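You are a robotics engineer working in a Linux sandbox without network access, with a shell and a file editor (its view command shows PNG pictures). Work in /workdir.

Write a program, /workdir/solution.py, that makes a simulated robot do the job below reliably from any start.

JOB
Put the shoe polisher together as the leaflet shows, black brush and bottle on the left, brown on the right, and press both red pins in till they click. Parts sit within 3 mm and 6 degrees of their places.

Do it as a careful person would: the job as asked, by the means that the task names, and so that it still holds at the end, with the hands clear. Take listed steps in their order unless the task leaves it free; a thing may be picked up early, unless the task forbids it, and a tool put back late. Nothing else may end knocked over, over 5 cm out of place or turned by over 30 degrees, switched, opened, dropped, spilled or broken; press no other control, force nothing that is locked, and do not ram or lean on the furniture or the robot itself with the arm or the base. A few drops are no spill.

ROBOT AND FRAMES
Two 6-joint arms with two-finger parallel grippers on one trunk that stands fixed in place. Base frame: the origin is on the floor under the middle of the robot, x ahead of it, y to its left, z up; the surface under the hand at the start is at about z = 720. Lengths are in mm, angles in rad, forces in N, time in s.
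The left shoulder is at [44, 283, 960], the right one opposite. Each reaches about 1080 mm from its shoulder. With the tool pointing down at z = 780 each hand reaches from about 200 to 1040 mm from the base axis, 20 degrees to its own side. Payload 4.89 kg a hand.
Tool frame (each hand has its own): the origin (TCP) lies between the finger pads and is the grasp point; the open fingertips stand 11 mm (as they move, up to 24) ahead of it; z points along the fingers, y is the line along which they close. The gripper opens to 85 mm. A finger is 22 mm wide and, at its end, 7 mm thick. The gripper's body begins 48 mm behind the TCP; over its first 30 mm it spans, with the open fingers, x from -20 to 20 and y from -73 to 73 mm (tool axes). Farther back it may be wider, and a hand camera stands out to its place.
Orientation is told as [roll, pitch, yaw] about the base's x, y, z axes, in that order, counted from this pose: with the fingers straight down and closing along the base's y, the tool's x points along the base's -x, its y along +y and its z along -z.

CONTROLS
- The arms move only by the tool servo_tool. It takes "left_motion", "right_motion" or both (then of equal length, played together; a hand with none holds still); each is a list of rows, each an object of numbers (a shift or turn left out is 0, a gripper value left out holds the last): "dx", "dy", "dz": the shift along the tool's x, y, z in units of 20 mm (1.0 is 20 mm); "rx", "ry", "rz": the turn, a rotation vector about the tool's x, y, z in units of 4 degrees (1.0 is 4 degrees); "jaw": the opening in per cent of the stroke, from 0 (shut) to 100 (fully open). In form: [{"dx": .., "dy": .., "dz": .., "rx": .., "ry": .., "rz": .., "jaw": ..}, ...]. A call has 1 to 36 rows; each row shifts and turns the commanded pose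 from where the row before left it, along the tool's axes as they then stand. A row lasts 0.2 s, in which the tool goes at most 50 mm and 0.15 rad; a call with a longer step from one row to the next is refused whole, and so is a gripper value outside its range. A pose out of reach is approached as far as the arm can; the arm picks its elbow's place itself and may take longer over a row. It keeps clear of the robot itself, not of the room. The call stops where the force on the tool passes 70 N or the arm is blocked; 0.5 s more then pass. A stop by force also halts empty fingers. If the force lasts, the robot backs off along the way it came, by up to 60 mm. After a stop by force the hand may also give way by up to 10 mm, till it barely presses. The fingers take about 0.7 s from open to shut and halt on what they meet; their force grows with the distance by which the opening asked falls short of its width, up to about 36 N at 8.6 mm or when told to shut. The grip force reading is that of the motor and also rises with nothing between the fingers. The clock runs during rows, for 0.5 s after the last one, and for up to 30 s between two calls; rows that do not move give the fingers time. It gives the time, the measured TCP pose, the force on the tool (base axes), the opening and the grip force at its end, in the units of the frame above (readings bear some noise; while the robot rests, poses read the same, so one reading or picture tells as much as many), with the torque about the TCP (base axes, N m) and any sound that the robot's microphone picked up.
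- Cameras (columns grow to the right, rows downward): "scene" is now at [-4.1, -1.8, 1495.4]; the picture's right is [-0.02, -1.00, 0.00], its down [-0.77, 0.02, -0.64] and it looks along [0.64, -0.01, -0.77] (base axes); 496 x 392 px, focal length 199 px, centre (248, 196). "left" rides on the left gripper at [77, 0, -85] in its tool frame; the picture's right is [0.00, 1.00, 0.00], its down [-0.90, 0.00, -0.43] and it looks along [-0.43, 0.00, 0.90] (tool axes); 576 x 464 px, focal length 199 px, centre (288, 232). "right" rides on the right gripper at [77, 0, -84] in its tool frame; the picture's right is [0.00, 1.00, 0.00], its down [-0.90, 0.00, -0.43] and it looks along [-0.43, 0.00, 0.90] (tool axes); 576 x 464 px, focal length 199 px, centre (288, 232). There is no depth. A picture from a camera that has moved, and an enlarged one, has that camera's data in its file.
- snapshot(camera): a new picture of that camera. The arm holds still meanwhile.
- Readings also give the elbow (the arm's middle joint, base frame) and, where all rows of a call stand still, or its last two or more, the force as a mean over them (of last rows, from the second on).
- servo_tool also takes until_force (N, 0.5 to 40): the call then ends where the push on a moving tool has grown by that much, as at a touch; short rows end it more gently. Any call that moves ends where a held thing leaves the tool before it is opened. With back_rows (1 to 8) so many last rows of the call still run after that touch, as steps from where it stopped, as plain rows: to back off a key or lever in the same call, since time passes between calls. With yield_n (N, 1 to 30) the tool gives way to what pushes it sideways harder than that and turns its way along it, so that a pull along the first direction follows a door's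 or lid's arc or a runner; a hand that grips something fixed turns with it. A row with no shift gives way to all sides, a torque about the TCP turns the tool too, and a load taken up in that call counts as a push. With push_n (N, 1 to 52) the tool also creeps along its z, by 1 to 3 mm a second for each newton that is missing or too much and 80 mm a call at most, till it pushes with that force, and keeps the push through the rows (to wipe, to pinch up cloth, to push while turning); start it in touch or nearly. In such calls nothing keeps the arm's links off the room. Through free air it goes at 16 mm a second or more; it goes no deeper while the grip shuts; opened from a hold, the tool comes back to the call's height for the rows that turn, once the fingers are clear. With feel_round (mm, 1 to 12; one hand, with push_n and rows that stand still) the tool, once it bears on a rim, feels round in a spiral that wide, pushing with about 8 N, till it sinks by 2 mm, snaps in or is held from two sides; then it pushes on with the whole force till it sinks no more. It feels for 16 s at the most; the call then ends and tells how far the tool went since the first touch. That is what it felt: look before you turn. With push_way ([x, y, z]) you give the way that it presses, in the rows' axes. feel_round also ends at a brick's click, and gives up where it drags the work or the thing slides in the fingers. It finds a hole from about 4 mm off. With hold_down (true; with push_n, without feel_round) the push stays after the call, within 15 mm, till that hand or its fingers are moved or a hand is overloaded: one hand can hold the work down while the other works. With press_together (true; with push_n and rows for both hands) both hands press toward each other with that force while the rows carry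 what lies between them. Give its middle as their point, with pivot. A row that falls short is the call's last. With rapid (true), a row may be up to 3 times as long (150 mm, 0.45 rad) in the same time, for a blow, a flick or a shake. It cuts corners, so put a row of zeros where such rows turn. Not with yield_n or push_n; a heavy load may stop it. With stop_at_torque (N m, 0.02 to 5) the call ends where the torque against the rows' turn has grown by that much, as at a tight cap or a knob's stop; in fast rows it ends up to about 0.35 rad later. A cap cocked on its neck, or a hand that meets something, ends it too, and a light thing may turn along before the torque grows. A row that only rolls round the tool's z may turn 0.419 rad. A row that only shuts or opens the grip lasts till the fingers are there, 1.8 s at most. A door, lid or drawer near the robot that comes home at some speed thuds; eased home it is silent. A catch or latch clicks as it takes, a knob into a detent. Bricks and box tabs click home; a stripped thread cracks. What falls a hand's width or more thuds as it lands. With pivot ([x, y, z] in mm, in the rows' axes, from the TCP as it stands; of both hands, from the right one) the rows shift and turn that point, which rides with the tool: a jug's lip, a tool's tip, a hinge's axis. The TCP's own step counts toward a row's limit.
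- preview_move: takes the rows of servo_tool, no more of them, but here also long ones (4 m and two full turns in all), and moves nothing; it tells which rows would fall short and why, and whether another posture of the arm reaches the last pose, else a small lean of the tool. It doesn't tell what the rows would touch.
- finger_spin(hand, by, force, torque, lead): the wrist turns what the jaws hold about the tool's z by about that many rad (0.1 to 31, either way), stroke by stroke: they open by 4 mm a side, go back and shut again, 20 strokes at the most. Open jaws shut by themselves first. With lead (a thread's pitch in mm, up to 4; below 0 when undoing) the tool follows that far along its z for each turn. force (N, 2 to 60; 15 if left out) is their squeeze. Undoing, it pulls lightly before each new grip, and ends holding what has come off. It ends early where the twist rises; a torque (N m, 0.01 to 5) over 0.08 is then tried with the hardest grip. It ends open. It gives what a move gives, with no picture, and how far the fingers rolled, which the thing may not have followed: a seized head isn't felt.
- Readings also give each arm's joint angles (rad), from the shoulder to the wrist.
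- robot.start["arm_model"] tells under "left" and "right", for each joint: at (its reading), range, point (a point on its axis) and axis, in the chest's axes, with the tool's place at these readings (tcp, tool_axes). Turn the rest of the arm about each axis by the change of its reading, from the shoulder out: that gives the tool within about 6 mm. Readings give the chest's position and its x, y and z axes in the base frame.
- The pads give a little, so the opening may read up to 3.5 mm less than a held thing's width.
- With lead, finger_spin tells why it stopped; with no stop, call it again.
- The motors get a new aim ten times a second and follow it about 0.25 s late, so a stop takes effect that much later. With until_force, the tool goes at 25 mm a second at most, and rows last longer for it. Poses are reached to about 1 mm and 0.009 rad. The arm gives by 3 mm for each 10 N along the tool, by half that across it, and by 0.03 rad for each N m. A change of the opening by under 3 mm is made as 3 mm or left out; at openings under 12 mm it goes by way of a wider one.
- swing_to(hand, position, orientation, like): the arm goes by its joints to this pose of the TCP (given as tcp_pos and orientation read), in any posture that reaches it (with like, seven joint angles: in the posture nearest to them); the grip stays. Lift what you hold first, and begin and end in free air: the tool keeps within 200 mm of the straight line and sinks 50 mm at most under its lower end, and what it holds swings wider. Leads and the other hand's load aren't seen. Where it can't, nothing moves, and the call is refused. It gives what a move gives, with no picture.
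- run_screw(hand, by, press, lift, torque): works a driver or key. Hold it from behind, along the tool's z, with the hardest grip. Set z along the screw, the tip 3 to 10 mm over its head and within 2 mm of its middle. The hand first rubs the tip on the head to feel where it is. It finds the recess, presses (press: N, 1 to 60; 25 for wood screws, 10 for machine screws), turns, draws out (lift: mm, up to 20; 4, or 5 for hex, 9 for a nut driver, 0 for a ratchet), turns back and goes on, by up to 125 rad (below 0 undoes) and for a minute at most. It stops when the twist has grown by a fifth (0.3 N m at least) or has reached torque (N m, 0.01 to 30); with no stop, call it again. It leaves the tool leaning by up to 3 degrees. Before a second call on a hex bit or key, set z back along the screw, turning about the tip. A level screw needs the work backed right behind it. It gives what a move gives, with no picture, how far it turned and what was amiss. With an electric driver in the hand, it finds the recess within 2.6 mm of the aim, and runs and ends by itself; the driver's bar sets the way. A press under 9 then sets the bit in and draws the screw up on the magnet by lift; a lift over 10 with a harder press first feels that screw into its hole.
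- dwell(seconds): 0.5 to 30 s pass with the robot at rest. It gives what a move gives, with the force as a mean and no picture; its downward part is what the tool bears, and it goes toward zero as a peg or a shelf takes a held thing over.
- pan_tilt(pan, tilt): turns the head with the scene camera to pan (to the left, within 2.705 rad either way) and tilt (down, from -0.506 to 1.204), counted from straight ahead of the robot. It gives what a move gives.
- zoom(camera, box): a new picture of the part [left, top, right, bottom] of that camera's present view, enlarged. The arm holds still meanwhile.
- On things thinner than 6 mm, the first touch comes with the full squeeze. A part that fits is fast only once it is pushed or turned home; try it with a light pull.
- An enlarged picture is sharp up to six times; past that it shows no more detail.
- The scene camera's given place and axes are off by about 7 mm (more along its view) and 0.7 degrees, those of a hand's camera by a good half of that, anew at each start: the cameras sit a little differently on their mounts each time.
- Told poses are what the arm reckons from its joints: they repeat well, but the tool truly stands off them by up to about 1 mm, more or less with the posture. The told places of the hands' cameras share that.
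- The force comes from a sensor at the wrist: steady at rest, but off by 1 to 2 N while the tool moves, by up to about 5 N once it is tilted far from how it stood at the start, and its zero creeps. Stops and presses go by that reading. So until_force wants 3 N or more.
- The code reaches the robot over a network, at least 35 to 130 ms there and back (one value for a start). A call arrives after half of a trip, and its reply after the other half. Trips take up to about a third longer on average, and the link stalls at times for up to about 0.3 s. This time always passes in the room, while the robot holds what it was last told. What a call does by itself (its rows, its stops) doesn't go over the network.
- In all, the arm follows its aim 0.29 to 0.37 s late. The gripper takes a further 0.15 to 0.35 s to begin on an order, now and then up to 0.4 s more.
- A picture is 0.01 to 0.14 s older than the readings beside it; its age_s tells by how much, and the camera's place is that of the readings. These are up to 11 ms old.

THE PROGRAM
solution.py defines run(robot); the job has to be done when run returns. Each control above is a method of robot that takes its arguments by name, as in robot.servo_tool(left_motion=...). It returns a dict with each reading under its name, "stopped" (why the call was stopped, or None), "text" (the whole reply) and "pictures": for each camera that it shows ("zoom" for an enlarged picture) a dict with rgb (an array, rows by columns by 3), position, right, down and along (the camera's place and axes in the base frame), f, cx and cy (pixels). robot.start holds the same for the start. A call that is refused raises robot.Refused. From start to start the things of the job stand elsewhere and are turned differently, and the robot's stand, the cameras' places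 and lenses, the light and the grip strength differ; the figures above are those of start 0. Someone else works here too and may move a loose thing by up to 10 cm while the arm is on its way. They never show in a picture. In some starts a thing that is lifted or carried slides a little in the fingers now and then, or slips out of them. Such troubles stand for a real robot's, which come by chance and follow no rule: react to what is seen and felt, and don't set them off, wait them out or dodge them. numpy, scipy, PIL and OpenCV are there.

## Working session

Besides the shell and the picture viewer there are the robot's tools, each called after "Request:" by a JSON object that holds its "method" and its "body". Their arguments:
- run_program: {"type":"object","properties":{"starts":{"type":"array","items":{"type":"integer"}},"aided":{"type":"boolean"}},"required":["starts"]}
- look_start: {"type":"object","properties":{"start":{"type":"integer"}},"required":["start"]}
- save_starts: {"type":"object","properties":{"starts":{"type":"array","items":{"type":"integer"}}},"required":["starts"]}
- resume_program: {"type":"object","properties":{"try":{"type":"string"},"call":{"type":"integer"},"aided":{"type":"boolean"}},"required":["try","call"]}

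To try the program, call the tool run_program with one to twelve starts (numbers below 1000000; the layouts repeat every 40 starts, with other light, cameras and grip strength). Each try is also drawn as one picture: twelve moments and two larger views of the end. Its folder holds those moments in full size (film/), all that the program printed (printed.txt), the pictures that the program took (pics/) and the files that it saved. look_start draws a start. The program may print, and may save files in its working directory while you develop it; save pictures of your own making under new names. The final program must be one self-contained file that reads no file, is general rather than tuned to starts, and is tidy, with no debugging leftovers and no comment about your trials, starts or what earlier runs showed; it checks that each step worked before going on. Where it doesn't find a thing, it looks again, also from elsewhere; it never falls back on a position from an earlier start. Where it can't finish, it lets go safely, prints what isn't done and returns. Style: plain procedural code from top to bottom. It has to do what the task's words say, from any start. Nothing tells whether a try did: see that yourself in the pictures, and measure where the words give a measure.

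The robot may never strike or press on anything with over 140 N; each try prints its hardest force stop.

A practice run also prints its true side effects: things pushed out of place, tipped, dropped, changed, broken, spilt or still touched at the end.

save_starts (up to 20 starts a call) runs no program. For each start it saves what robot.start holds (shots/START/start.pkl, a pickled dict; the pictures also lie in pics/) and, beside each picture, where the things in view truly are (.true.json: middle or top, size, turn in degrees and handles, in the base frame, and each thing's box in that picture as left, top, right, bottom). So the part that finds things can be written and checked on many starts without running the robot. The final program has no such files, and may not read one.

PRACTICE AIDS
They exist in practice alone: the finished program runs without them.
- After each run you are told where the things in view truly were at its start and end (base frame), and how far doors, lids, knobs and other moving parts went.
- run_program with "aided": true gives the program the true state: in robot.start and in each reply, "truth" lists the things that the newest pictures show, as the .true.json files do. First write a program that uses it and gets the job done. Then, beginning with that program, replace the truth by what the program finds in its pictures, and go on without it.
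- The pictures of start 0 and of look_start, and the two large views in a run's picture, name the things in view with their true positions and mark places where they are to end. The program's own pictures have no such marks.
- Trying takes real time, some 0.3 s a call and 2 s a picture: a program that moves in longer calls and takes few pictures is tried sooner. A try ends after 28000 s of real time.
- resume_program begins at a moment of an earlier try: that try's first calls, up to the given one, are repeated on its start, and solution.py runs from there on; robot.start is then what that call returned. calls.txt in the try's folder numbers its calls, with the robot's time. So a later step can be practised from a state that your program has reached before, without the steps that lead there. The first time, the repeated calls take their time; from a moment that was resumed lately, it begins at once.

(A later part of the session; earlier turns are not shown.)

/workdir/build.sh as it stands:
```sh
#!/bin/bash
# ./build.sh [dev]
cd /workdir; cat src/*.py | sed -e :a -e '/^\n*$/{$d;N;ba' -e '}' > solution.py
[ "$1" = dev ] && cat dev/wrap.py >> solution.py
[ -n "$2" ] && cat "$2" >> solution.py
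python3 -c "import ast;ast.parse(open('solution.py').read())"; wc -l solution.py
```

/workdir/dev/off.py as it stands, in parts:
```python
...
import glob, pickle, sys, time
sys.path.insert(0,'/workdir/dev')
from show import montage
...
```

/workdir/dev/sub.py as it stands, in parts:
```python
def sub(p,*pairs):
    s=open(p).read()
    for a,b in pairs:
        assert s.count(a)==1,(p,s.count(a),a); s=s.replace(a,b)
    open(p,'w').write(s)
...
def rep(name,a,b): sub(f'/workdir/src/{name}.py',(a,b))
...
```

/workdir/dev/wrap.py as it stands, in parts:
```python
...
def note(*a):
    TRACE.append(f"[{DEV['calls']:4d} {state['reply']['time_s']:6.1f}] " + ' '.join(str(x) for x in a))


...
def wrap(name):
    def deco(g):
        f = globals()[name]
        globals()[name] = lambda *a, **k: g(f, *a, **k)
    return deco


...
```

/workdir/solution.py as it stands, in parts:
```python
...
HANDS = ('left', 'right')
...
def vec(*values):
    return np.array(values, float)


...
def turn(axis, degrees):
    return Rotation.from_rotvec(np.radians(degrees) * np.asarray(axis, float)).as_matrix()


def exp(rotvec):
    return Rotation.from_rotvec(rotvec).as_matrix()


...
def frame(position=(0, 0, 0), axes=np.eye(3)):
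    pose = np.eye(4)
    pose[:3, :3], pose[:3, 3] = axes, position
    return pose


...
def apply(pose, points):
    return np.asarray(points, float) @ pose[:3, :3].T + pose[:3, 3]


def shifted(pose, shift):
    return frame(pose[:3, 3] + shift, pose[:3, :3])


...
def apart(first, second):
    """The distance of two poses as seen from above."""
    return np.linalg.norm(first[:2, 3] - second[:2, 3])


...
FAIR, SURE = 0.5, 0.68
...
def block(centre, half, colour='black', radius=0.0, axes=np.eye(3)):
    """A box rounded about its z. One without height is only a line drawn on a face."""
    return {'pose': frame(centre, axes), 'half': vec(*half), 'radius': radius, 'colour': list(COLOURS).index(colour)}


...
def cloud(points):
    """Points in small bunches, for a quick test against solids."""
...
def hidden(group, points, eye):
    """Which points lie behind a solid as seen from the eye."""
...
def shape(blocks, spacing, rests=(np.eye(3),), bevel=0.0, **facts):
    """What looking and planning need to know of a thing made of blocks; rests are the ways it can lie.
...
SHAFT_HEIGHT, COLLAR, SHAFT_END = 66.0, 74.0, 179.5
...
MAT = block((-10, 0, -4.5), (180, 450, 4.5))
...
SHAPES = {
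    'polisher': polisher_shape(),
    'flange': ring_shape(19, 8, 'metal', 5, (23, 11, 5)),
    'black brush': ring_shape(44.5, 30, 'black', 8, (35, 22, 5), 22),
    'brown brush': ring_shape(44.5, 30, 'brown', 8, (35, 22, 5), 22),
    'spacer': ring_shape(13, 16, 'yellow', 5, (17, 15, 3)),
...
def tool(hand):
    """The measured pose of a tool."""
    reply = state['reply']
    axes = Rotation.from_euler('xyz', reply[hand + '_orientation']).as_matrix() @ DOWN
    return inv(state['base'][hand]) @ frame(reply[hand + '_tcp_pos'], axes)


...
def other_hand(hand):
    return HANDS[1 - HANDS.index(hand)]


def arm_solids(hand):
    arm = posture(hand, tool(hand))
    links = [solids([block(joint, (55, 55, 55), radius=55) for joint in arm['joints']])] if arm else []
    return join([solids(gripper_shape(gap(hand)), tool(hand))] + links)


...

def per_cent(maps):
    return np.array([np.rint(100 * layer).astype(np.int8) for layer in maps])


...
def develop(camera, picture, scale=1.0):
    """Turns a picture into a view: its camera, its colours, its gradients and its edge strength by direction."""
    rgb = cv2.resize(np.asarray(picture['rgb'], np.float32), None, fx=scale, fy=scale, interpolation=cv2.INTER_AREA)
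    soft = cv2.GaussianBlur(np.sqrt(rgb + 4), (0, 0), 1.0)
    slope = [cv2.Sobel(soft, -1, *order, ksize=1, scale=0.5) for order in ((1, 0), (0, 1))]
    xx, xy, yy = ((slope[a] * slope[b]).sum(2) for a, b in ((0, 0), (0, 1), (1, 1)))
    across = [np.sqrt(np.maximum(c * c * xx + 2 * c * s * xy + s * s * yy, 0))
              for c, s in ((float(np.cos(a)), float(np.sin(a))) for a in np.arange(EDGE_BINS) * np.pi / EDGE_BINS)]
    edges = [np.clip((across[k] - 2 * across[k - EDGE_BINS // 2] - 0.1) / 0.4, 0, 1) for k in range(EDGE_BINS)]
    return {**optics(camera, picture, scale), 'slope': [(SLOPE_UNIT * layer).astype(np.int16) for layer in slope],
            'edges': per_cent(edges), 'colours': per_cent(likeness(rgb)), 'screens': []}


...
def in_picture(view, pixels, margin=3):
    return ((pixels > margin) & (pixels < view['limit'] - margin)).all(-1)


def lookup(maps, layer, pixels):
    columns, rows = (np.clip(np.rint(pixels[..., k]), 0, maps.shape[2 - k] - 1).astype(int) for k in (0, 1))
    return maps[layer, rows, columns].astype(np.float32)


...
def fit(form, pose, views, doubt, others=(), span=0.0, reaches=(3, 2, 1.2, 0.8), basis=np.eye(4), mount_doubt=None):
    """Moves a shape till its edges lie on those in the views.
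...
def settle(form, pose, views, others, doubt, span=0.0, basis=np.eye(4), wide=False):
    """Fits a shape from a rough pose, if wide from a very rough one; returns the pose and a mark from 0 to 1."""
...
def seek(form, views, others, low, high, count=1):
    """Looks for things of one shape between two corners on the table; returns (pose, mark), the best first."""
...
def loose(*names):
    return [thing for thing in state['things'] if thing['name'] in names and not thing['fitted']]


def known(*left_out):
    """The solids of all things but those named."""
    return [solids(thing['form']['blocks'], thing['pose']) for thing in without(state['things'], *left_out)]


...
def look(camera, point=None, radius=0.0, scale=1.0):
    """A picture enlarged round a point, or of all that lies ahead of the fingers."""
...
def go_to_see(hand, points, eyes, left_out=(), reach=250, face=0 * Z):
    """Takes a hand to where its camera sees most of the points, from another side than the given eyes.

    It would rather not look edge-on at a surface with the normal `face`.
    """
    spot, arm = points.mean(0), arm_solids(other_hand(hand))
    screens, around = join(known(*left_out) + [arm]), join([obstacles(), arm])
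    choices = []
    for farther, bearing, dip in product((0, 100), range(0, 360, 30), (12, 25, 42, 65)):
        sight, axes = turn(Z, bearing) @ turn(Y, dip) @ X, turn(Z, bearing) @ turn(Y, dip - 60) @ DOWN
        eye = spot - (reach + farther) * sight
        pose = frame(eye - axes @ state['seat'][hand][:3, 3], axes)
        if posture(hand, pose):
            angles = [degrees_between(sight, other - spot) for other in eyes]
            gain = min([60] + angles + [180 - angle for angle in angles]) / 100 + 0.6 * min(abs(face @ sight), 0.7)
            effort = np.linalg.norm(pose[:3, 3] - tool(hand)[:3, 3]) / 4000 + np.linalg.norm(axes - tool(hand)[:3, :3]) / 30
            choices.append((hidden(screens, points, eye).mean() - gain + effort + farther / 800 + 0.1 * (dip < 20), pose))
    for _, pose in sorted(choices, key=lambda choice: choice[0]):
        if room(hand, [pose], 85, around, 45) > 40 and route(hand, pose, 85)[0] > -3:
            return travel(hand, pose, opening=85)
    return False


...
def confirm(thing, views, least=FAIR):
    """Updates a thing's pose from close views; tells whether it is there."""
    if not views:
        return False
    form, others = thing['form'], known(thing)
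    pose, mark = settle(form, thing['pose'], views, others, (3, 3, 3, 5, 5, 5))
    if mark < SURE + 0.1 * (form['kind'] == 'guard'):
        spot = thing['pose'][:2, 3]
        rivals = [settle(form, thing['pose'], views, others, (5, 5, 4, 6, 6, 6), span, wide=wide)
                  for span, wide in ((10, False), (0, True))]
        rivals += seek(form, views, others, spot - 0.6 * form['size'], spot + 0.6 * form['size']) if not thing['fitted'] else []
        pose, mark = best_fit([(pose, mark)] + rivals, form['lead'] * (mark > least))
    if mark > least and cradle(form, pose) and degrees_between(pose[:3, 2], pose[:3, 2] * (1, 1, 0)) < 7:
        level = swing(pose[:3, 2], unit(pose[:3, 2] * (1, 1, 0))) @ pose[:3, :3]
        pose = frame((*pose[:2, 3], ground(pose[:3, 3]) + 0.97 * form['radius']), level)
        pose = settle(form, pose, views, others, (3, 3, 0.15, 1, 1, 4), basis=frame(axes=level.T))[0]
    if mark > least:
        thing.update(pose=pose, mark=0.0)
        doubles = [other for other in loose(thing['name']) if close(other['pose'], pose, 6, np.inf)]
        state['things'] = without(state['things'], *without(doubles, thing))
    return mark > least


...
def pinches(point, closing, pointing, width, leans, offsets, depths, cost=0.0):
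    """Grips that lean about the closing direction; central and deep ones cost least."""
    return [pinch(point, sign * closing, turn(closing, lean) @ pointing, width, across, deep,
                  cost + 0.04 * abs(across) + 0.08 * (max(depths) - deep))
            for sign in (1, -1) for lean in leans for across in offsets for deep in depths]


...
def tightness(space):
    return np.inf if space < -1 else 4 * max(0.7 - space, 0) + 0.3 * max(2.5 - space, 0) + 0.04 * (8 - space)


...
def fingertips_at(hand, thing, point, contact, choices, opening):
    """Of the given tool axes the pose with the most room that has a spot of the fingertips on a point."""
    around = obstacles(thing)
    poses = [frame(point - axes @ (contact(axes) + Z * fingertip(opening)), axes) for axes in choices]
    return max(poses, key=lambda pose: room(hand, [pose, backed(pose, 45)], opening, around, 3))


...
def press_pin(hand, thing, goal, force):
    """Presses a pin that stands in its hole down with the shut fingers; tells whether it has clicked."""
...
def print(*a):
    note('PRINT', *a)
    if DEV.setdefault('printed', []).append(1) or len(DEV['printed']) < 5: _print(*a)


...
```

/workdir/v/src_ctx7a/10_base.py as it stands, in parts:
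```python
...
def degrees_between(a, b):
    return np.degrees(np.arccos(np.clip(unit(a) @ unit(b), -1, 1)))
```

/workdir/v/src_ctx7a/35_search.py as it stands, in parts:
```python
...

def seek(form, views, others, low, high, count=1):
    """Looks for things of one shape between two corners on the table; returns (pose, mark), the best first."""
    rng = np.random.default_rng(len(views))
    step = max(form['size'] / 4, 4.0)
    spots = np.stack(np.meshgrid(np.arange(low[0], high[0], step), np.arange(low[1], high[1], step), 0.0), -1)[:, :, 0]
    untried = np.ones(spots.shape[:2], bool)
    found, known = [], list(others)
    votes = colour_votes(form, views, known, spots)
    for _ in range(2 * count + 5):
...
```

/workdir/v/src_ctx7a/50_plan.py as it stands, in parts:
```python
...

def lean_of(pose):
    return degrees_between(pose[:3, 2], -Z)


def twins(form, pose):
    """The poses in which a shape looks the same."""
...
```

```bash
cd /workdir; sed -n 331,622p src/60_job.py
```

```text
LANES = solids([block((0, 0, 60), (75, 300, 60))])


def free_places(thing, ways):
    """Poses in which a thing could lie on the mat clear of everything, the best first."""
    form = thing['form']
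    group = join(known(thing) + state['cradles'] + [LANES] + ways)
    pins = [pin['pose'][:2, 3] for pin in without(loose('pin'), thing)]
    found = []
    for x in range(-155, 160, 15):
        for y in range(-420, 421, 30):
            for yaw in range(0, {'bottle': 1, 'ring': 180}.get(form['kind'], 360), 45):
                pose = frame((x, y, 0), turn(Z, yaw)) @ form['rests'][0]
                placed = apply(pose, form['hull'])
                if over(MAT, placed[placed[:, 2] < 4] * 1.02).all():
                    space = clearance(group, form['cloud'], pose, 45)
                    crowding = sum(max(200 - np.linalg.norm(pin - (x, y)), 0) / 10 for pin in pins)
                    if space > 6:
                        found.append((apart(thing['pose'], pose) / 40 + abs(x + 110) / 15 + crowding - space, yaw, pose))
    return sorted(found, key=lambda entry: entry[0])


def own_step(thing, steps):
    return min((step for step in steps if step['name'] == thing['name']),
               key=lambda step: np.linalg.norm(step['pose'][:3, 3] - thing['pose'][:3, 3]))


def plan_later(thing, goal, steps, whole=True):
    """The plan for a thing, or only for its pick, as it will be once the steps before its own are done."""
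    now, before = state['things'], [step for step in steps if step['number'] < goal['number']]
    gone = [min(loose(step['name']), default=None, key=lambda other: apart(other['pose'], step['pose'])) for step in before]
    state['things'] = without(now, thing.get('was'), *gone, *loose('guard'))
    state['things'] += [{'name': step['name'], 'form': SHAPES[step['name']], 'pose': step['final'], 'fitted': step['number']}
                        for step in before]
    job = plan(thing, goal if whole else None)
    state['things'] = now
    return job


def set_aside(thing, goal, steps, keep_clear=None):
    """A plan to lay a thing on a free part of the mat, in a way from which it can be taken to its goal later.

    It is kept clear of the hand's way in the plan keep_clear.
    """
    if not plan(thing, None):
        return None
    tested, best = [], (np.inf, None)
    ways = [solids(gripper_shape(keep_clear['opening']), backed(keep_clear[end], length))
            for end in ('pick', 'put') for length in (0, 30, STAND_OFF)] if keep_clear else []
    for _, yaw, pose in free_places(thing, ways):
        if len(tested) > 40 or any(was == yaw and np.linalg.norm(pose - other) < 110 for was, other in tested):
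            continue
        tested.append((yaw, pose))
        later = plan_later(dict(thing, pose=pose, tried=[], was=thing), goal, steps)
        job = later and plan(thing, goal_at(shifted(pose, 4 * Z * (thing['name'] == 'pin')), -Z, 0, 5))
        if job and job['cost'] + later['cost'] < best[0]:
            best = job['cost'] + later['cost'], job
        if best[0] < 3 + 0.15 * len(tested):
            break
    return best[1]


def shoves(thing):
    """Shifts along the table that give a thing more room, the best first."""
    form, pose, around = thing['form'], shifted(thing['pose'], 2.5 * Z), obstacles(thing)
    crowd = join(known(thing) + state['cradles'] + [LANES])
    snug, middle = load_room(form, [pose], around), MAT['pose'][:2, 3]
    bounds = np.maximum(abs(pose[:2, 3] - middle) + 1, MAT['half'][:2] - 20)
    found = []
    for angle, length in product(range(0, 360, 15), (15, 25, 40, 60)):
        path = [shifted(pose, turn(Z, angle) @ X * part) for part in np.linspace(5, length, 6)]
        if (abs(path[-1][:2, 3] - middle) < bounds).all() and load_room(form, path, around) > min(snug, 1.5) - 1:
            points = apply(path[-1], form['few skin'][:, :3])
            found.append((np.minimum(distance(crowd, points), 40).mean(), turn(Z, angle) @ X, length))
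    return sorted(found, key=lambda entry: -entry[0]) if snug > -2.5 and not cradle(form, thing['pose']) else []


def shove(thing):
    """Pushes a thing that can't be gripped along the table with the shut fingers; tells whether it tried."""
    spot, hand = thing['pose'][:3, 3], nearer_hand(thing['pose'][:3, 3])
    body, around = solids(thing['form']['blocks'], thing['pose']), obstacles(thing)
    for (_, way, length), sign in product(shoves(thing), (1, -1)):
        axes = np.c_[sign * way, sign * np.cross(way, Z), -Z]
        start = frame((*spot[:2], ground(spot) + 3 + fingertip(0)), axes)
        while clearance(body, hand_cloud(0), start, 5) < 4:
            start = shifted(start, -2 * way)
        poses = [shifted(start, step) for step in (60 * Z, 30 * Z, 12 * Z, *np.linspace(0 * way, (length + 5) * way, 6))]
        if room(hand, poses, 0, around) > 1.5:
            use(hand)
            if travel(hand, poses[0], opening=0) and not move(hand, start, step=4, until_force=5):
                move(hand, poses[-1], step=3, until_force=8)
                move(hand, shifted(state['aim'][hand], -3 * way))
            thing['pose'] = shifted(thing['pose'], way * max(way @ (tool(hand) - start)[:3, 3] - 2, 0))
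            move(hand, shifted(state['aim'][hand], 60 * Z))
            look_again(thing)
            return True
    return False


def loosen(things, goal, by_force):
    """With no plan for any of the things, measures anew what lies round them and their goal, or shoves one of these."""
    spots = [goal['pose']] + [thing['pose'] for thing in things]
    near = [other for other in loose(*PARTS) if min(apart(other['pose'], spot) for spot in spots) < 130]
    near.sort(key=lambda other: min(apart(other['pose'], spot) for spot in spots))
    if not by_force or not any(shove(other) for other in blocked(things[0], goal) + near):
        for other in near:
            look_again(other)


def second_opinion(name):
    """Searches the table for the real parts, in case those that can't be taken are only look-alikes."""
    things = loose(name)
    for thing in things:
        thing['name'] = 'look-alike'
    search(1)
    for thing in things:
        if missing(name):
            thing['name'] = name
        else:
            forget(thing)


def awkward(guard, steps):
    """Whether a guard lies against another part, or will be hard to take once the other parts are on."""
    parts = [solids(other['form']['blocks'], other['pose']) for other in without(loose(*PARTS), guard)]
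    if parts and clearance(join(parts), guard['form']['cloud'], guard['pose'], 4) < 3:
        return True
    later = plan_later(guard, own_step(guard, steps), steps, whole=False)
    return not later or later['cost'] > 3.5


def make_room(thing, goal, steps, cost):
    """A loose thing without which the plan for a part would cost clearly less, and a plan to set it aside."""
    near = blocked(thing, goal)
    near += sorted((other for other in without(loose(*PARTS), thing, *near) if other['form']['kind'] != 'ring' and
                    min(apart(other['pose'], thing['pose']), apart(other['pose'], goal['pose'])) < 220),
                   key=lambda other: apart(other['pose'], thing['pose']))
    for group in [[other] for other in near] + [near] * (len(near) > 1):
        freed = plan(thing, goal, group)
        if not freed or freed['cost'] > cost - 1:
            continue
        for other in group[::-1]:
            fewer = len(group) > 1 and plan(thing, goal, without(group, other))
            if fewer and fewer['cost'] < min(freed['cost'] + 1, cost - 1):
                group, freed = without(group, other), fewer
        for other in group:
            aside = set_aside(other, own_step(other, steps), steps, freed)
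            if aside:
                return other, aside
    return None


def next_move(things, steps):
    """The thing to take next and its plan: one of `things` for its side of the next pair, or one that is in the way."""
    pair, hard = [step for step in steps if step['pair'] == steps[0]['pair']], []
    for thing in sorted(things, key=lambda thing: apart(thing['pose'], own_step(thing, pair)['pose'])):
        job = plan(thing, own_step(thing, pair))
        if job and job['cost'] < 3.2:
            return thing, job
        hard.append((job['cost'] if job else np.inf, thing, job))
    hard.sort(key=lambda entry: entry[0])
    for cost, thing, job in hard:
        goal = own_step(thing, pair)
        clearing = make_room(thing, goal, steps, cost)
        if clearing or cost < 6:
            return clearing or (thing, job)
        aside = not blocked(thing, goal) and set_aside(thing, goal, steps)
        if aside:
            return thing, aside
    return hard[0][1:]


# ---------------------------------------------------------------- the job

def leaflet_steps():
    """The goals of the parts in the leaflet's order."""
    steps, reach = [], COLLAR
    for left, right in (('flange',) * 2, ('black brush', 'brown brush'), ('spacer',) * 2, ('buff',) * 2, ('flange',) * 2):
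        thickness = SHAPES[left]['thickness']
        for name, side in ((left, 1), (right, -1)):
            pose = frame((0, side * (reach + thickness / 2), SHAFT_HEIGHT), ALONG_Y)
            steps.append(goal_at(pose, -side * Y, SHAFT_END - reach, name=name, side=side))
        reach += thickness
    for side, flange in zip((1, -1), steps[-2:]):
        hole, off_flange = PIN_HOLE * (1, side, 1), turn(X, -3 * side)
        steps.append(goal_at(frame(hole, off_flange) @ frame(18 * Z), -off_flange @ Z, 10, 6, name='pin', side=side,
                             final=frame(hole + 8 * Z), flange=flange))
    for name, side in (('black bottle', 1), ('brown bottle', -1)):
        steps.append(goal_at(frame(WELL * (1, side, 1) + 19 * Z), -Z, 18, name=name, side=side))
    for side in (1, -1):
        tongue = SOCKET * (1, side, 1) - 17 * Z
        steps.append(goal_at(frame(tongue + GUARD_MIDDLE), -Z, 17, name='guard', side=side,
                             final=frame(tongue, turn(Y, -1.5)) @ frame(GUARD_MIDDLE)))
    return [dict(step, number=number, pair=(number + 1) // 2) for number, step in enumerate(steps, 1)]


def still_to_do(steps):
    """The steps whose part isn't home; a bottle or a guard that has left its place counts as loose again."""
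    for thing in state['things']:
        if thing['fitted'] and thing['form']['kind'] in ('bottle', 'guard'):
            thing['fitted'] *= stands_home(thing, steps[thing['fitted'] - 1])
    return [step for step in steps if not any(thing['fitted'] == step['number'] for thing in state['things'])]


def carry_out(thing, job):
    """Does a planned move and notes what came of it; tells whether the thing was left at the plan's goal."""
    job = transfer(thing, job)
    if job and 'number' in job['goal']:
        thing['fitted'] = job['goal']['number']
        if not secure(thing, job):
            thing['fitted'] = 0
        else:
            thing['pose'] = job['goal']['final']
    elif job and not seen_at_rest(job['hand'], thing):
        forget(thing)
    thing['mark'] = 0.0
    return bool(job)


def clear_a_guard(steps, wanted):
    """Sets aside one guard for which `wanted` holds and that hasn't been moved yet; tells whether it tried."""
    for guard in loose('guard'):
        if 'cleared' not in guard and wanted(guard):
            guard['cleared'], spot = True, guard['pose'][:3, 3] * (1, 1, 0)
            job = set_aside(guard, own_step(guard, steps), steps)
            if job:
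                carry_out(guard, job)
                if any(missing(name) for name in PARTS) and not missing('guard'):
                    state['lost at'] = spot
                    search(0)
                return True
    return False


def assemble(steps):
    """Works through the steps in their order, with a limited number of efforts for each."""
    efforts, searches, stuck = np.zeros(len(steps) + 1), 0, 0
    while True:
        keep_watch()
        todo = still_to_do(steps)
        if not todo or efforts[todo[0]['number']] >= 24:
            return
        efforts[todo[0]['number']] += 1
        things = loose(todo[0]['name'])
        if not any(missing(name) for name in PARTS):
            searches = 0
        elif searches < 4 or not things and searches < 8:
            searches += 1
            if searches < 3 or not clear_a_guard(todo, lambda guard: guard['pose'][2, 2] < 0.95):
                search(searches % 4 - 1)
            continue
        if not things:
            return
        if len(todo) == len(steps) and clear_a_guard(todo, lambda guard: awkward(guard, todo)):
            continue
        thing, job = next_move(things, todo)
        if not job:
            loosen(things, todo[0], stuck > 0)
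        stuck = 0 if job and carry_out(thing, job) else stuck + 1
        if stuck % 4 == 3:
            second_opinion(todo[0]['name'])


def begin(robot):
    """Starts with the job's frame on the table under the hands, till the polisher is found."""
    start = robot.start
    cameras = HANDS + ('scene',)
    state.clear()
    state.update(robot=robot, reply=start, heard='', misses=0, carried=None, things=[], cradles=[],
                 base={camera: frame((700, 0, 729)) for camera in cameras},
                 mount={camera: np.eye(4) for camera in cameras},
                 lens={camera: optics(camera, start['pictures'][camera]) for camera in cameras})
    state['aim'] = {hand: tool(hand) for hand in HANDS}
    state['seat'] = {hand: inv(tool(hand)) @ viewpoint(state['lens'][hand]) for hand in HANDS}


def run(robot):
    begin(robot)
    steps = leaflet_steps()
    try:
        if find_polisher() and survey():
            assemble(steps)
        else:
            print('The polisher was not found.')
    except robot.Refused as refusal:
        print('The robot refused a call:', refusal)
        if state['carried']:
            lay_down(*state['carried'])
    for hand in HANDS:
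        park(hand)
    for step in still_to_do(steps):
        print(f"Not done: the {step['name']} on the {'left' if step['side'] > 0 else 'right'} is not fitted.")
```

```bash
cd /workdir; cp -r src v/src_ctx8_start; awk 'length>120 {print FILENAME":"FNR": "$0}' src/*.py; cat dev/sub.py; cat dev/wrap.py
```

```text
src/15_shapes.py:176:     return {'telltale': 1, 'sway': 180, 'least': FAIR, 'lead': 0.04, **facts, 'blocks': blocks, 'edges': edges, 'skin': skin,
src/15_shapes.py:268:     'nail brush': shape([block((0, 0, 12), (18, 50, 8), 'red', 5), block((0, 0, -8), (15, 46, 12))], 10, kind='fixture'),
src/30_fit.py:157:             matches.append((view, camera, edges[found, 0], (pixels + offsets[:, None] * normals)[found], weights[found]))
src/35_search.py:41:     colours, edges = (np.array([cv2.resize(layer[window] * mask, None, fx=shrink, fy=shrink, interpolation=cv2.INTER_AREA)
src/35_search.py:48:     return {'into': into, 'f': view['f'] * shrink, 'centre': (view['centre'] - low + 0.5) * shrink + 0.5, 'scales': scales}
src/35_search.py:137:         pose = fit(form, pose, views, 3 * np.asarray(doubt), screens, span, form['size'] / vec(5, 5, 7, 7, 10, 14), basis)[0]
src/35_search.py:138:     pose, support, _ = fit(form, pose, views, doubt, screens, span * (not wide), (reach, reach, 0.7 * reach, 1.2, 0.9), basis)
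src/35_search.py:164:             sums += [lookup(layers, k, pixels) * in_picture(view, pixels) * (seen[..., 2] > 25) for k in range(len(layers))]
src/40_table.py:60:     view['screens'] = [solids(gripper_shape(gap(hand)), tool(hand)) if hand == camera else arm_solids(hand) for hand in HANDS]
src/40_table.py:144:     landmarks = shape(SHAPES['polisher']['blocks'] + [block(MAT['pose'][:3, 3] * (1, 1, 0), MAT['half'] * (1, 1, 0))], 14)
src/40_table.py:213:     return look(hand, thing['pose'][:3, 3], 1.25 * thing['form']['size'] + 18, 0.25 if 'brush' in thing['name'] else 1.0)
src/40_table.py:235:             effort = np.linalg.norm(pose[:3, 3] - tool(hand)[:3, 3]) / 4000 + np.linalg.norm(axes - tool(hand)[:3, :3]) / 30
src/40_table.py:236:             choices.append((hidden(screens, points, eye).mean() - gain + effort + farther / 800 + 0.1 * (dip < 20), pose))
src/40_table.py:289:         rivals += seek(form, views, others, spot - 0.6 * form['size'], spot + 0.6 * form['size']) if not thing['fitted'] else []
src/50_plan.py:39:         found = pinches(centre, Y, X, width, (0, 7, -7, 14, -14, 25, -25), (0, 5, -5, 8, -8, 9.5, -9.5, 11, -11), (3, 5, 8))
src/50_plan.py:108:     level = pose[:3, :3] @ turn(Z, np.degrees(np.arctan2(-pose[2, 1], -pose[2, 0]))) if abs(pose[2, 2]) < 0.9 else pose[:3, :3]
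src/50_plan.py:109:     return np.array([frame(pose[:3, 3], level @ turn(X, flip) @ turn(Z, spin)) for flip in flips for spin in range(0, 360, 15)])
src/50_plan.py:116:     costs = (leans / 50) ** 2 + 2 * tools[:, 2, 1] ** 2 + 0.05 * (tools[:, 0, 0] - tools[:, 1, 0] * np.sign(tools[:, 1, 3]))
src/50_plan.py:151:         return {'cost': tightness(min(closed, space - 0.3)) + 2.5 * failures, 'from': place, 'pick': pose, 'opening': opening}
src/60_job.py:90:     offset = fit(SHAPES['polisher'], np.eye(4), [view], (1, 1, 0.7, 0, 0, 0), known()[1:], reaches=(2.5, 1.5, 1, 0.7))[0]
src/60_job.py:158:     """Carries the held part to just before its goal, till it is seen to be in line; tells whether it still can go in."""
src/60_job.py:288:     pose = fingertips_at(hand, thing, apply(goal['final'], 8 * Z), lambda axes: -4 * goal['side'] * axes[1, 0] * X, choices, 0)
src/60_job.py:303:     felt = job['kept'] and (press_pin(hand, thing, goal, 35) if kind == 'pin' else kind == 'ring' and job['short'] < 1.5)
src/60_job.py:349:                         found.append((apart(thing['pose'], pose) / 40 + abs(x + 110) / 15 + crowding - space, yaw, pose))
src/60_job.py:361:     gone = [min(loose(step['name']), default=None, key=lambda other: apart(other['pose'], step['pose'])) for step in before]
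src/60_job.py:363:     state['things'] += [{'name': step['name'], 'form': SHAPES[step['name']], 'pose': step['final'], 'fitted': step['number']}
src/60_job.py:417:         poses = [shifted(start, step) for step in (60 * Z, 30 * Z, 12 * Z, *np.linspace(0 * way, (length + 5) * way, 6))]
src/60_job.py:508:     for left, right in (('flange',) * 2, ('black brush', 'brown brush'), ('spacer',) * 2, ('buff',) * 2, ('flange',) * 2):
def sub(p,*pairs):
    s=open(p).read()
    for a,b in pairs:
        assert s.count(a)==1,(p,s.count(a),a); s=s.replace(a,b)
    open(p,'w').write(s)
def swap(p,start,end,new):
    s=open(p).read(); a=s.index(start); b=s.index(end,a) if end else len(s)
    open(p,'w').write(s[:a]+new+s[b:])
def rep(name,a,b): sub(f'/workdir/src/{name}.py',(a,b))
def func(name,fn,new):
    import re
    p=f'/workdir/src/{name}.py'; s=open(p).read(); a=s.index(f'def {fn}(')
    m=re.search(r'\n\n\n',s[a:]); b=a+m.start()+1 if m else len(s)
    open(p,'w').write(s[:a]+new+s[b:])


# ======================= development wrapper (never part of the final program)
import pickle, sys, traceback, time as _time
LOG, TRACE = [], []
np.set_printoptions(suppress=True, precision=1, linewidth=200)
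NAME = {'metal flange': 'flange', 'black brush wheel': 'black brush', 'brown brush wheel': 'brown brush', 'yellow spacer': 'spacer',
        'felt buff': 'buff', 'black cream bottle': 'black bottle', 'brown cream bottle': 'brown bottle',
        'green splash guard': 'guard', 'red locking pin': 'pin'}
DEV = {'truth': None, 'calls': 0}


def note(*a):
    TRACE.append(f"[{DEV['calls']:4d} {state['reply']['time_s']:6.1f}] " + ' '.join(str(x) for x in a))


def snapshot_state():
    return {'base': {k: v.copy() for k, v in state['base'].items()}, 'mount': {k: v.copy() for k, v in state['mount'].items()},
            'seat': state.get('seat'), 'calls': DEV['calls'], 'M': DEV.get('M'),
            'lens': {k: {n: v[n] for n in ('camera', 'told', 'f', 'centre', 'limit')} for k, v in state['lens'].items()}, 'aim': dict(state.get('aim', {})), 'cradles': list(state['cradles']),
            'reply': {k: v for k, v in state['reply'].items() if k not in ('pictures', 'truth')},
            'misses': state['misses'], 'things': [{k: (list(v) if k == 'tried' else v) for k, v in t.items() if k != 'form'} for t in state['things']]}


class Spy:
    def __init__(self, robot):
        self._r = robot; self.start = robot.start; self.Refused = robot.Refused

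    def __getattr__(self, name):
        f = getattr(self._r, name)
        def call(**kw):
            DEV['calls'] += 1
            r = f(**kw)
            if r.get('truth') and r.get('pictures'): DEV['truth'] = r['truth']
            if name == 'zoom': DEV['pic'] = next(iter(r['pictures'].values()))
            return r
        return call


def truth_near(thing, pose=None):
    pose = thing['pose'] if pose is None else pose
    T = [t for t in DEV['truth'] or [] if NAME.get(t['name']) == thing['name']]
    if not T: return ''
    p = pose[:3, 3] if thing['name'] != 'pin' else apply(pose, -10 * Z)
    M = state['base']['left'][:3, 3].copy(); M[2] = 729
    if 'M' not in DEV:
        F = np.array([t['centre'] for t in DEV.get('first', []) if 'spacer' in t['name']])
        DEV['M'] = vec(F[:, 0].mean() + 15, F[:, 1].mean(), 729) if len(F) == 2 else M
    M = DEV['M']
    t = min(T, key=lambda t: np.linalg.norm(vec(*t['centre']) - M - p))
    return f"(truth-est {vec(*t['centre']) - M - p} tilt {t.get('tilt')})"


def wrap(name):
    def deco(g):
        f = globals()[name]
        globals()[name] = lambda *a, **k: g(f, *a, **k)
    return deco


def caller():
    return '<'.join([fr.name for fr in traceback.extract_stack() if fr.name not in ('_', '<lambda>', 'caller', 'run', 'call', '<module>', '<listcomp>', '<genexpr>', 'move', 'play')][::-1][:3])


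@wrap('look')
def _(f, camera, *a, **k):
    view = f(camera, *a, **k)
    pic = dict(DEV['pic']); pic['rgb'] = cv2.imencode('.png', np.asarray(pic['rgb'], np.uint8))[1]
    with open('pics.bin', 'ab') as file: pic['at'] = file.tell(); pic['n'] = file.write(pic.pop('rgb').tobytes())
    LOG.append({**pic, 'tag': caller(), 'hand': camera, 'truth': DEV['truth'], 'state': snapshot_state(), 'screens': view['screens'], 'scale': view['f'] / pic['f']})
    view['index'] = len(LOG) - 1
    if camera == 'scene' and len([t for t in DEV['truth'] or [] if 'spacer' in t['name']]) == 2: DEV.setdefault('first', DEV['truth'])
    note('look', len(LOG) - 1, camera, LOG[-1]['tag'])
    return view


@wrap('play')
def _(f, hand, poses, opening=None, **options):
    out = f(hand, poses, opening, **options); r = state['reply']
    extra = [l for l in r['text'].split('\n') if not l.startswith(('left', 'right', 'chest', 'head', 'time_s', 'The last', 'truth')) and l.strip()]
    note(' ', hand[0], caller(), len(poses), 'rows', '' if opening is None else f'jaw{opening:.0f}', ' '.join(f'{k[:5]}={v}' for k, v in options.items() if k != 'push_way'), 'p', tool(hand)[:3, 3], 'miss', poses and tool(hand)[:3, 3] - poses[-1][:3, 3],
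         'F', r[hand + '_contact_force'], 'gap', gap(hand), ' | '.join(extra).replace('the force on the tool changed by as much as was asked; the commanded pose now lies on the row', 'F').replace("'s line, as far as the tool got", '')[:400])
    return out


@wrap('confirm')
def _(f, thing, views, *a, **k):
    was = thing['pose']; out = f(thing, views, *a, **k)
    mark = 0 if not views else settle(thing['form'], thing['pose'], views, known(thing), (1, 1, 1, 1, 1, 1))[1]
    note('confirm', thing['name'], [v.get('index') for v in views], out, f'mark {mark:.2f}', thing['pose'][:3, 3], 'moved', thing['pose'][:3, 3] - was[:3, 3], 'axis', (thing['pose'][:3, 2] * 100).round(), truth_near(thing))
    return out


@wrap('measure_held')
def _(f, thing, job, *a, **k):
    was = job['held']; out = f(thing, job, *a, **k)
    note('held', thing['name'], 'change', job['held'][:3, 3] - was[:3, 3], np.degrees(log(job['held'][:3, :3] @ was[:3, :3].T)), truth_near(thing, tool(job['hand']) @ job['held']))
    return out


@wrap('keep_watch')
def _(f):
    PLANS.append(snapshot_state()); was = [(t, t['mark']) for t in state['things']]; f(); DEV['t'] = _time.process_time()
    note('watch', len(PLANS) - 1, ' '.join(f"{t['name'][:2]}{t['mark'] * 100:.0f}" for t in state['things'] if t['mark']))


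@wrap('look_again')
def _(f, thing):
    note('NOTE look again', thing['name'], thing['pose'][:3, 3], f"{thing['mark']:.2f}", caller()); f(thing)


for _name in ('forget', 'push_ring', 'lay_down', 'search', 'secure', 'press_pin', 'shove', 'second_opinion'):
    @wrap(_name)
    def _(f, *a, _name=_name):
        if _name in ('search', 'lay_down', 'second_opinion'): note('NOTE', _name, a[0] if _name == 'search' else '')
        out = f(*a)
        if _name in ('forget', 'push_ring', 'shove') or _name in ('secure', 'press_pin') and not out: note('NOTE', _name, out, [x['name'] for x in a if isinstance(x, dict) and 'form' in x], caller())
        return out


@wrap('next_move')
def _(f, *a, **k):
    thing, job = f(*a, **k)
    if not job: note('NOTE no plan', len(PLANS) - 1, a[1][0]['name'])
    return thing, job


@wrap('carry_out')
def _(f, thing, job):
    t = DEV['t']
    note('PLAN', len(PLANS) - 1, f'{_time.process_time() - t:.1f}s', thing and (thing['name'], thing['pose'][:3, 3]),
         job and (job['hand'], f"cost {job['cost']:.1f} lean {lean_of(job['pick']):.0f}/{lean_of(job['put']):.0f} to", job['to'][:3, 3], 'grip', inv(job['grip']['pose'])[:3, 3], job['opening'], job['release'], 'askew' * (job['grip']['entry'] is not job['grip']['pose'])))
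    return f(thing, job)


PLANS = []


@wrap('calibrate')
def _(f, hand, *a):
    out = f(hand, *a); note('NOTE calib', hand, out, state['base'][hand][:3, 3], state['mount'][hand][:3, 3]); return out


@wrap('add_missing')
def _(f, *a, **k):
    t = _time.process_time(); had = list(state['things']); f(*a, **k)
    note('FOUND', f'{_time.process_time() - t:.1f}s', 'missing', {n: c - sum(t['name'] == n for t in state['things']) for n, c in KIT.items() if c != sum(t['name'] == n for t in state['things'])})
    DEV['truth'] = LOG[-1]['truth']
    for thing in state['things']:
        if not any(thing is h for h in had): note('     ', thing['name'], thing['pose'][:3, 3], (thing['pose'][:3, 2] * 100).round(), truth_near(thing))


_print = print
def print(*a):
    note('PRINT', *a)
    if DEV.setdefault('printed', []).append(1) or len(DEV['printed']) < 5: _print(*a)


@wrap('run')
def _(f, robot):
    try:
        globals().get('MAIN', f)(Spy(robot))
    except BaseException:
        TRACE.append(traceback.format_exc()); _print(traceback.format_exc()[-1500:])
    import resource; note('NOTE memory', resource.getrusage(0).ru_maxrss // 1024, 'MB cpu', round(_time.process_time()))
    open('trace.txt', 'w').write('\n'.join(TRACE) + '\n')
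    pickle.dump({'pics': LOG, 'plans': PLANS, 'end': snapshot_state()}, open('log.pkl', 'wb'))
```

```bash
cd /workdir; cat > v/e.py <<'EOF'
import sys; sys.path.insert(0,'/workdir/dev')
from sub import *
rep('15_shapes',"""    return {'telltale': 1, 'sway': 180, 'least': FAIR, 'lead': 0.04, **facts, 'blocks': blocks, 'edges': edges, 'skin': skin,
            'hull': hull[ConvexHull(hull).vertices], 'cloud': cloud(hull),""",
"""    return {'telltale': 1, 'sway': 180, 'least': FAIR, 'lead': 0.04, **facts,
            'blocks': blocks, 'edges': edges, 'skin': skin,
            'hull': hull[ConvexHull(hull).vertices], 'cloud': cloud(hull),""")
rep('15_shapes',"""block((0, 0, -8), (15, 46, 12))], 10, kind='fixture'),""","""block((0, 0, -8), (15, 46, 12))], 10,
                        kind='fixture'),""")
rep('30_fit',"""            matches.append((view, camera, edges[found, 0], (pixels + offsets[:, None] * normals)[found], weights[found]))
""","""            targets = pixels + offsets[:, None] * normals
            matches.append((view, camera, edges[found, 0], targets[found], weights[found]))
""")
rep('35_search',"""    colours, edges = (np.array([cv2.resize(layer[window] * mask, None, fx=shrink, fy=shrink, interpolation=cv2.INTER_AREA)
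                                for layer in layers]) for layers in (view['colours'], view['edges']))
""","""    colours, edges = (np.array([resized(layer[window] * mask, shrink) for layer in layers])
                      for layers in (view['colours'], view['edges']))
""")
rep('30_fit',"""def per_cent(maps):""","""def resized(image, scale):
    return cv2.resize(image, None, fx=scale, fy=scale, interpolation=cv2.INTER_AREA)


def per_cent(maps):""")
rep('30_fit',"""cv2.resize(np.asarray(picture['rgb'], np.float32), None, fx=scale, fy=scale, interpolation=cv2.INTER_AREA)""","""resized(np.asarray(picture['rgb'], np.float32), scale)""")
rep('35_search',"""    return {'into': into, 'f': view['f'] * shrink, 'centre': (view['centre'] - low + 0.5) * shrink + 0.5, 'scales': scales}
""","""    centre = (view['centre'] - low + 0.5) * shrink + 0.5
    return {'into': into, 'f': view['f'] * shrink, 'centre': centre, 'scales': scales}
""")
rep('35_search',"""        pose = fit(form, pose, views, 3 * np.asarray(doubt), screens, span, form['size'] / vec(5, 5, 7, 7, 10, 14), basis)[0]
    pose, support, _ = fit(form, pose, views, doubt, screens, span * (not wide), (reach, reach, 0.7 * reach, 1.2, 0.9), basis)
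""","""        reaches = form['size'] / vec(5, 5, 7, 7, 10, 14)
        pose = fit(form, pose, views, 3 * np.asarray(doubt), screens, span, reaches, basis)[0]
    reaches = (reach, reach, 0.7 * reach, 1.2, 0.9)
    pose, support, _ = fit(form, pose, views, doubt, screens, 0 if wide else span, reaches, basis)
""")
rep('35_search',"""            sums += [lookup(layers, k, pixels) * in_picture(view, pixels) * (seen[..., 2] > 25) for k in range(len(layers))]
""","""            in_view = in_picture(view, pixels) & (seen[..., 2] > 25)
            sums += [lookup(layers, k, pixels) * in_view for k in range(len(layers))]
""")
rep('40_table',"""if hand == camera else arm_solids(hand) for hand in HANDS]""","""if hand == camera else arm_solids(hand)
                       for hand in HANDS]""")
rep('40_table',"""    landmarks = shape(SHAPES['polisher']['blocks'] + [block(MAT['pose'][:3, 3] * (1, 1, 0), MAT['half'] * (1, 1, 0))], 14)
""","""    mat_edge = block(MAT['pose'][:3, 3] * (1, 1, 0), MAT['half'] * (1, 1, 0))
    landmarks = shape(SHAPES['polisher']['blocks'] + [mat_edge], 14)
""")
rep('40_table',"""    return look(hand, thing['pose'][:3, 3], 1.25 * thing['form']['size'] + 18, 0.25 if 'brush' in thing['name'] else 1.0)
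""","""    scale = 0.25 if 'brush' in thing['name'] else 1.0
    return look(hand, thing['pose'][:3, 3], 1.25 * thing['form']['size'] + 18, scale)
""")
rep('40_table',"""            effort = np.linalg.norm(pose[:3, 3] - tool(hand)[:3, 3]) / 4000 + np.linalg.norm(axes - tool(hand)[:3, :3]) / 30
            choices.append((hidden(screens, points, eye).mean() - gain + effort + farther / 800 + 0.1 * (dip < 20), pose))
""","""            effort = np.linalg.norm(pose[:3, 3] - now[:3, 3]) / 4000 + np.linalg.norm(axes - now[:3, :3]) / 30
            loss = hidden(screens, points, eye).mean() + farther / 800 + 0.1 * (dip < 20)
            choices.append((loss - gain + effort, pose))
""")
rep('40_table',"""    spot, arm = points.mean(0), arm_solids(other_hand(hand))
""","""    spot, now, arm = points.mean(0), tool(hand), arm_solids(other_hand(hand))
""")
rep('40_table',"""        spot = thing['pose'][:2, 3]
        rivals = [settle(form, thing['pose'], views, others, (5, 5, 4, 6, 6, 6), span, wide=wide)
                  for span, wide in ((10, False), (0, True))]
        rivals += seek(form, views, others, spot - 0.6 * form['size'], spot + 0.6 * form['size']) if not thing['fitted'] else []
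""","""        rivals = [settle(form, thing['pose'], views, others, (5, 5, 4, 6, 6, 6), span, wide=wide)
                  for span, wide in ((10, False), (0, True))]
        if not thing['fitted']:
            spot = thing['pose'][:2, 3]
            rivals += seek(form, views, others, spot - 0.6 * form['size'], spot + 0.6 * form['size'])
""")
rep('50_plan',"""        found = pinches(centre, Y, X, width, (0, 7, -7, 14, -14, 25, -25), (0, 5, -5, 8, -8, 9.5, -9.5, 11, -11), (3, 5, 8))
""","""        offsets = (0, 5, -5, 8, -8, 9.5, -9.5, 11, -11)
        found = pinches(centre, Y, X, width, (0, 7, -7, 14, -14, 25, -25), offsets, (3, 5, 8))
""")
rep('50_plan',"""    level = pose[:3, :3] @ turn(Z, np.degrees(np.arctan2(-pose[2, 1], -pose[2, 0]))) if abs(pose[2, 2]) < 0.9 else pose[:3, :3]
    return np.array([frame(pose[:3, 3], level @ turn(X, flip) @ turn(Z, spin)) for flip in flips for spin in range(0, 360, 15)])
""","""    level = pose[:3, :3]
    if abs(pose[2, 2]) < 0.9:
        level = level @ exp(Z * np.arctan2(-pose[2, 1], -pose[2, 0]))
    return np.array([frame(pose[:3, 3], level @ turn(X, flip) @ turn(Z, spin))
                     for flip in flips for spin in range(0, 360, 15)])
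""")
rep('50_plan',"""    costs = (leans / 50) ** 2 + 2 * tools[:, 2, 1] ** 2 + 0.05 * (tools[:, 0, 0] - tools[:, 1, 0] * np.sign(tools[:, 1, 3]))
""","""    camera_inward = tools[:, 0, 0] - tools[:, 1, 0] * np.sign(tools[:, 1, 3])
    costs = (leans / 50) ** 2 + 2 * tools[:, 2, 1] ** 2 + 0.05 * camera_inward
""")
rep('50_plan',"""        return {'cost': tightness(min(closed, space - 0.3)) + 2.5 * failures, 'from': place, 'pick': pose, 'opening': opening}
""","""        cost = tightness(min(closed, space - 0.3)) + 2.5 * failures
        return {'cost': cost, 'from': place, 'pick': pose, 'opening': opening}
""")
rep('60_job',"""    offset = fit(SHAPES['polisher'], np.eye(4), [view], (1, 1, 0.7, 0, 0, 0), known()[1:], reaches=(2.5, 1.5, 1, 0.7))[0]
""","""    offset = fit(SHAPES['polisher'], np.eye(4), [view], (1, 1, 0.7, 0, 0, 0), known()[1:],
                 reaches=(2.5, 1.5, 1, 0.7))[0]
""")
rep('60_job','''till it is seen to be in line; tells whether it still can go in."""''','''till it is seen to be in line; tells whether it can go in."""''')
rep('60_job',"""    pose = fingertips_at(hand, thing, apply(goal['final'], 8 * Z), lambda axes: -4 * goal['side'] * axes[1, 0] * X, choices, 0)
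""","""    top = apply(goal['final'], 8 * Z)
    pose = fingertips_at(hand, thing, top, lambda axes: -4 * goal['side'] * axes[1, 0] * X, choices, 0)
""")
rep('60_job',"""    felt = job['kept'] and (press_pin(hand, thing, goal, 35) if kind == 'pin' else kind == 'ring' and job['short'] < 1.5)
""","""    if kind == 'pin':
        felt = job['kept'] and press_pin(hand, thing, goal, 35)
    else:
        felt = job['kept'] and kind == 'ring' and job['short'] < 1.5
""")
rep('60_job',"""                    if space > 6:
                        found.append((apart(thing['pose'], pose) / 40 + abs(x + 110) / 15 + crowding - space, yaw, pose))
""","""                    cost = apart(thing['pose'], pose) / 40 + abs(x + 110) / 15 + crowding - space
                    if space > 6:
                        found.append((cost, yaw, pose))
""")
rep('60_job',"""    gone = [min(loose(step['name']), default=None, key=lambda other: apart(other['pose'], step['pose'])) for step in before]
""","""    gone = [min(loose(step['name']), default=None, key=lambda other: apart(other['pose'], step['pose']))
            for step in before]
""")
rep('60_job',"""'pose': step['final'], 'fitted': step['number']}
                        for step in before]""","""'pose': step['final'],
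                         'fitted': step['number']} for step in before]""")
rep('60_job',"""        poses = [shifted(start, step) for step in (60 * Z, 30 * Z, 12 * Z, *np.linspace(0 * way, (length + 5) * way, 6))]
""","""        poses = [shifted(start, height * Z) for height in (60, 30, 12)]
        poses += [shifted(start, part * way) for part in np.linspace(0, length + 5, 6)]
""")
rep('60_job',"""    steps, reach = [], COLLAR
    for left, right in (('flange',) * 2, ('black brush', 'brown brush'), ('spacer',) * 2, ('buff',) * 2, ('flange',) * 2):
""","""    steps, reach = [], COLLAR
    for left, right in (('flange', 'flange'), ('black brush', 'brown brush'), ('spacer', 'spacer'), ('buff', 'buff'),
                        ('flange', 'flange')):
""")
EOF
python3 v/e.py; awk 'length>120 {print FILENAME":"FNR": "$0}' src/*.py; ./build.sh
cat > dev/lint.py <<'EOF'
import ast,sys,collections
src=open('/workdir/solution.py').read(); t=ast.parse(src)
loads=collections.Counter(n.id for n in ast.walk(t) if isinstance(n,ast.Name) and isinstance(n.ctx,ast.Load))
top=[]
for n in t.body:
    if isinstance(n,ast.FunctionDef): top.append(n.name)
    elif isinstance(n,ast.Assign): top+= [x.id for tt in n.targets for x in ast.walk(tt) if isinstance(x,ast.Name)]
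    elif isinstance(n,(ast.Import,ast.ImportFrom)): top+=[(a.asname or a.name) for a in n.names]
print('unused top',[x for x in top if not loads[x]]); print('dups',[x for x,c in collections.Counter(top).items() if c>1])
import builtins
for f in t.body:
    if isinstance(f,ast.FunctionDef):
        st={n.id for n in ast.walk(f) if isinstance(n,ast.Name) and isinstance(n.ctx,ast.Store)}|{a.arg for n in ast.walk(f) if isinstance(n,ast.arguments) for a in n.args+n.kwonlyargs+[x for x in (n.vararg,n.kwarg) if x]}|{n.name for n in ast.walk(f) if isinstance(n,(ast.FunctionDef,ast.ExceptHandler)) and n is not f and n.name}
        ld={n.id for n in ast.walk(f) if isinstance(n,ast.Name) and isinstance(n.ctx,ast.Load)}
        if st-ld-{'_'}: print(f.name,'unused',st-ld-{'_'})
        u=ld-st-set(top)-set(dir(builtins))
        if u: print(f.name,'UNDEFINED',u)
        sh=st&set(top)
        if sh: print(f.name,'shadows',sh)
EOF
python3 dev/lint.py
```

```text
2107 solution.py
unused top ['lean_of', 'run']
dups []
seek shadows {'known'}
```

```bash
cd /workdir; cat > v/e.py <<'EOF'
import sys; sys.path.insert(0,'/workdir/dev')
from sub import *
rep('50_plan','''def lean_of(pose):
    return degrees_between(pose[:3, 2], -Z)


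''','')
s=open('/workdir/src/35_search.py').read(); a=s.index('def seek(')
import re
s=s[:a]+re.sub(r'\bknown\b','masked',s[a:]); open('/workdir/src/35_search.py','w').write(s)
sub('/workdir/dev/wrap.py',("def note(*a):","def lean_of(pose):\n    return degrees_between(pose[:3, 2], -Z)\n\n\ndef note(*a):"))
EOF
python3 v/e.py; awk 'length>120 {print FILENAME":"FNR": "$0}' src/*.py; ./build.sh; python3 dev/lint.py; grep -n lean_of dev/*.py | head; ./build.sh dev; cp -r src v/src_ctx8a; df -h /workdir | tail -1; du -sh runs; ls runs | tail -5
```

```text
2103 solution.py
unused top ['run']
dups []
dev/t_plan.py:13:        d=f"{job['hand'][0]}{job['cost']:.1f}"+(f"/{lean_of(job['pick']):.0f}/{lean_of(job['put']):.0f}" if job['cost']>1.5 else '')+'a'*(job['grip']['entry'] is not job['grip']['pose'])+(f"({time.time()-t:.0f}s)" if time.time()-t>7 else ''); t=time.time()
dev/wrap.py:13:def lean_of(pose):
dev/wrap.py:136:         job and (job['hand'], f"cost {job['cost']:.1f} lean {lean_of(job['pick']):.0f}/{lean_of(job['put']):.0f} to", job['to'][:3, 3], 'grip', inv(job['grip']['pose'])[:3, 3], job['opening'], job['release'], 'askew' * (job['grip']['entry'] is not job['grip']['pose'])))
2274 solution.py
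/dev/vda        252G   12G   70G  15% /
10G	runs
029_start23
029_start24
029_start25
029_start26
029_start27
```

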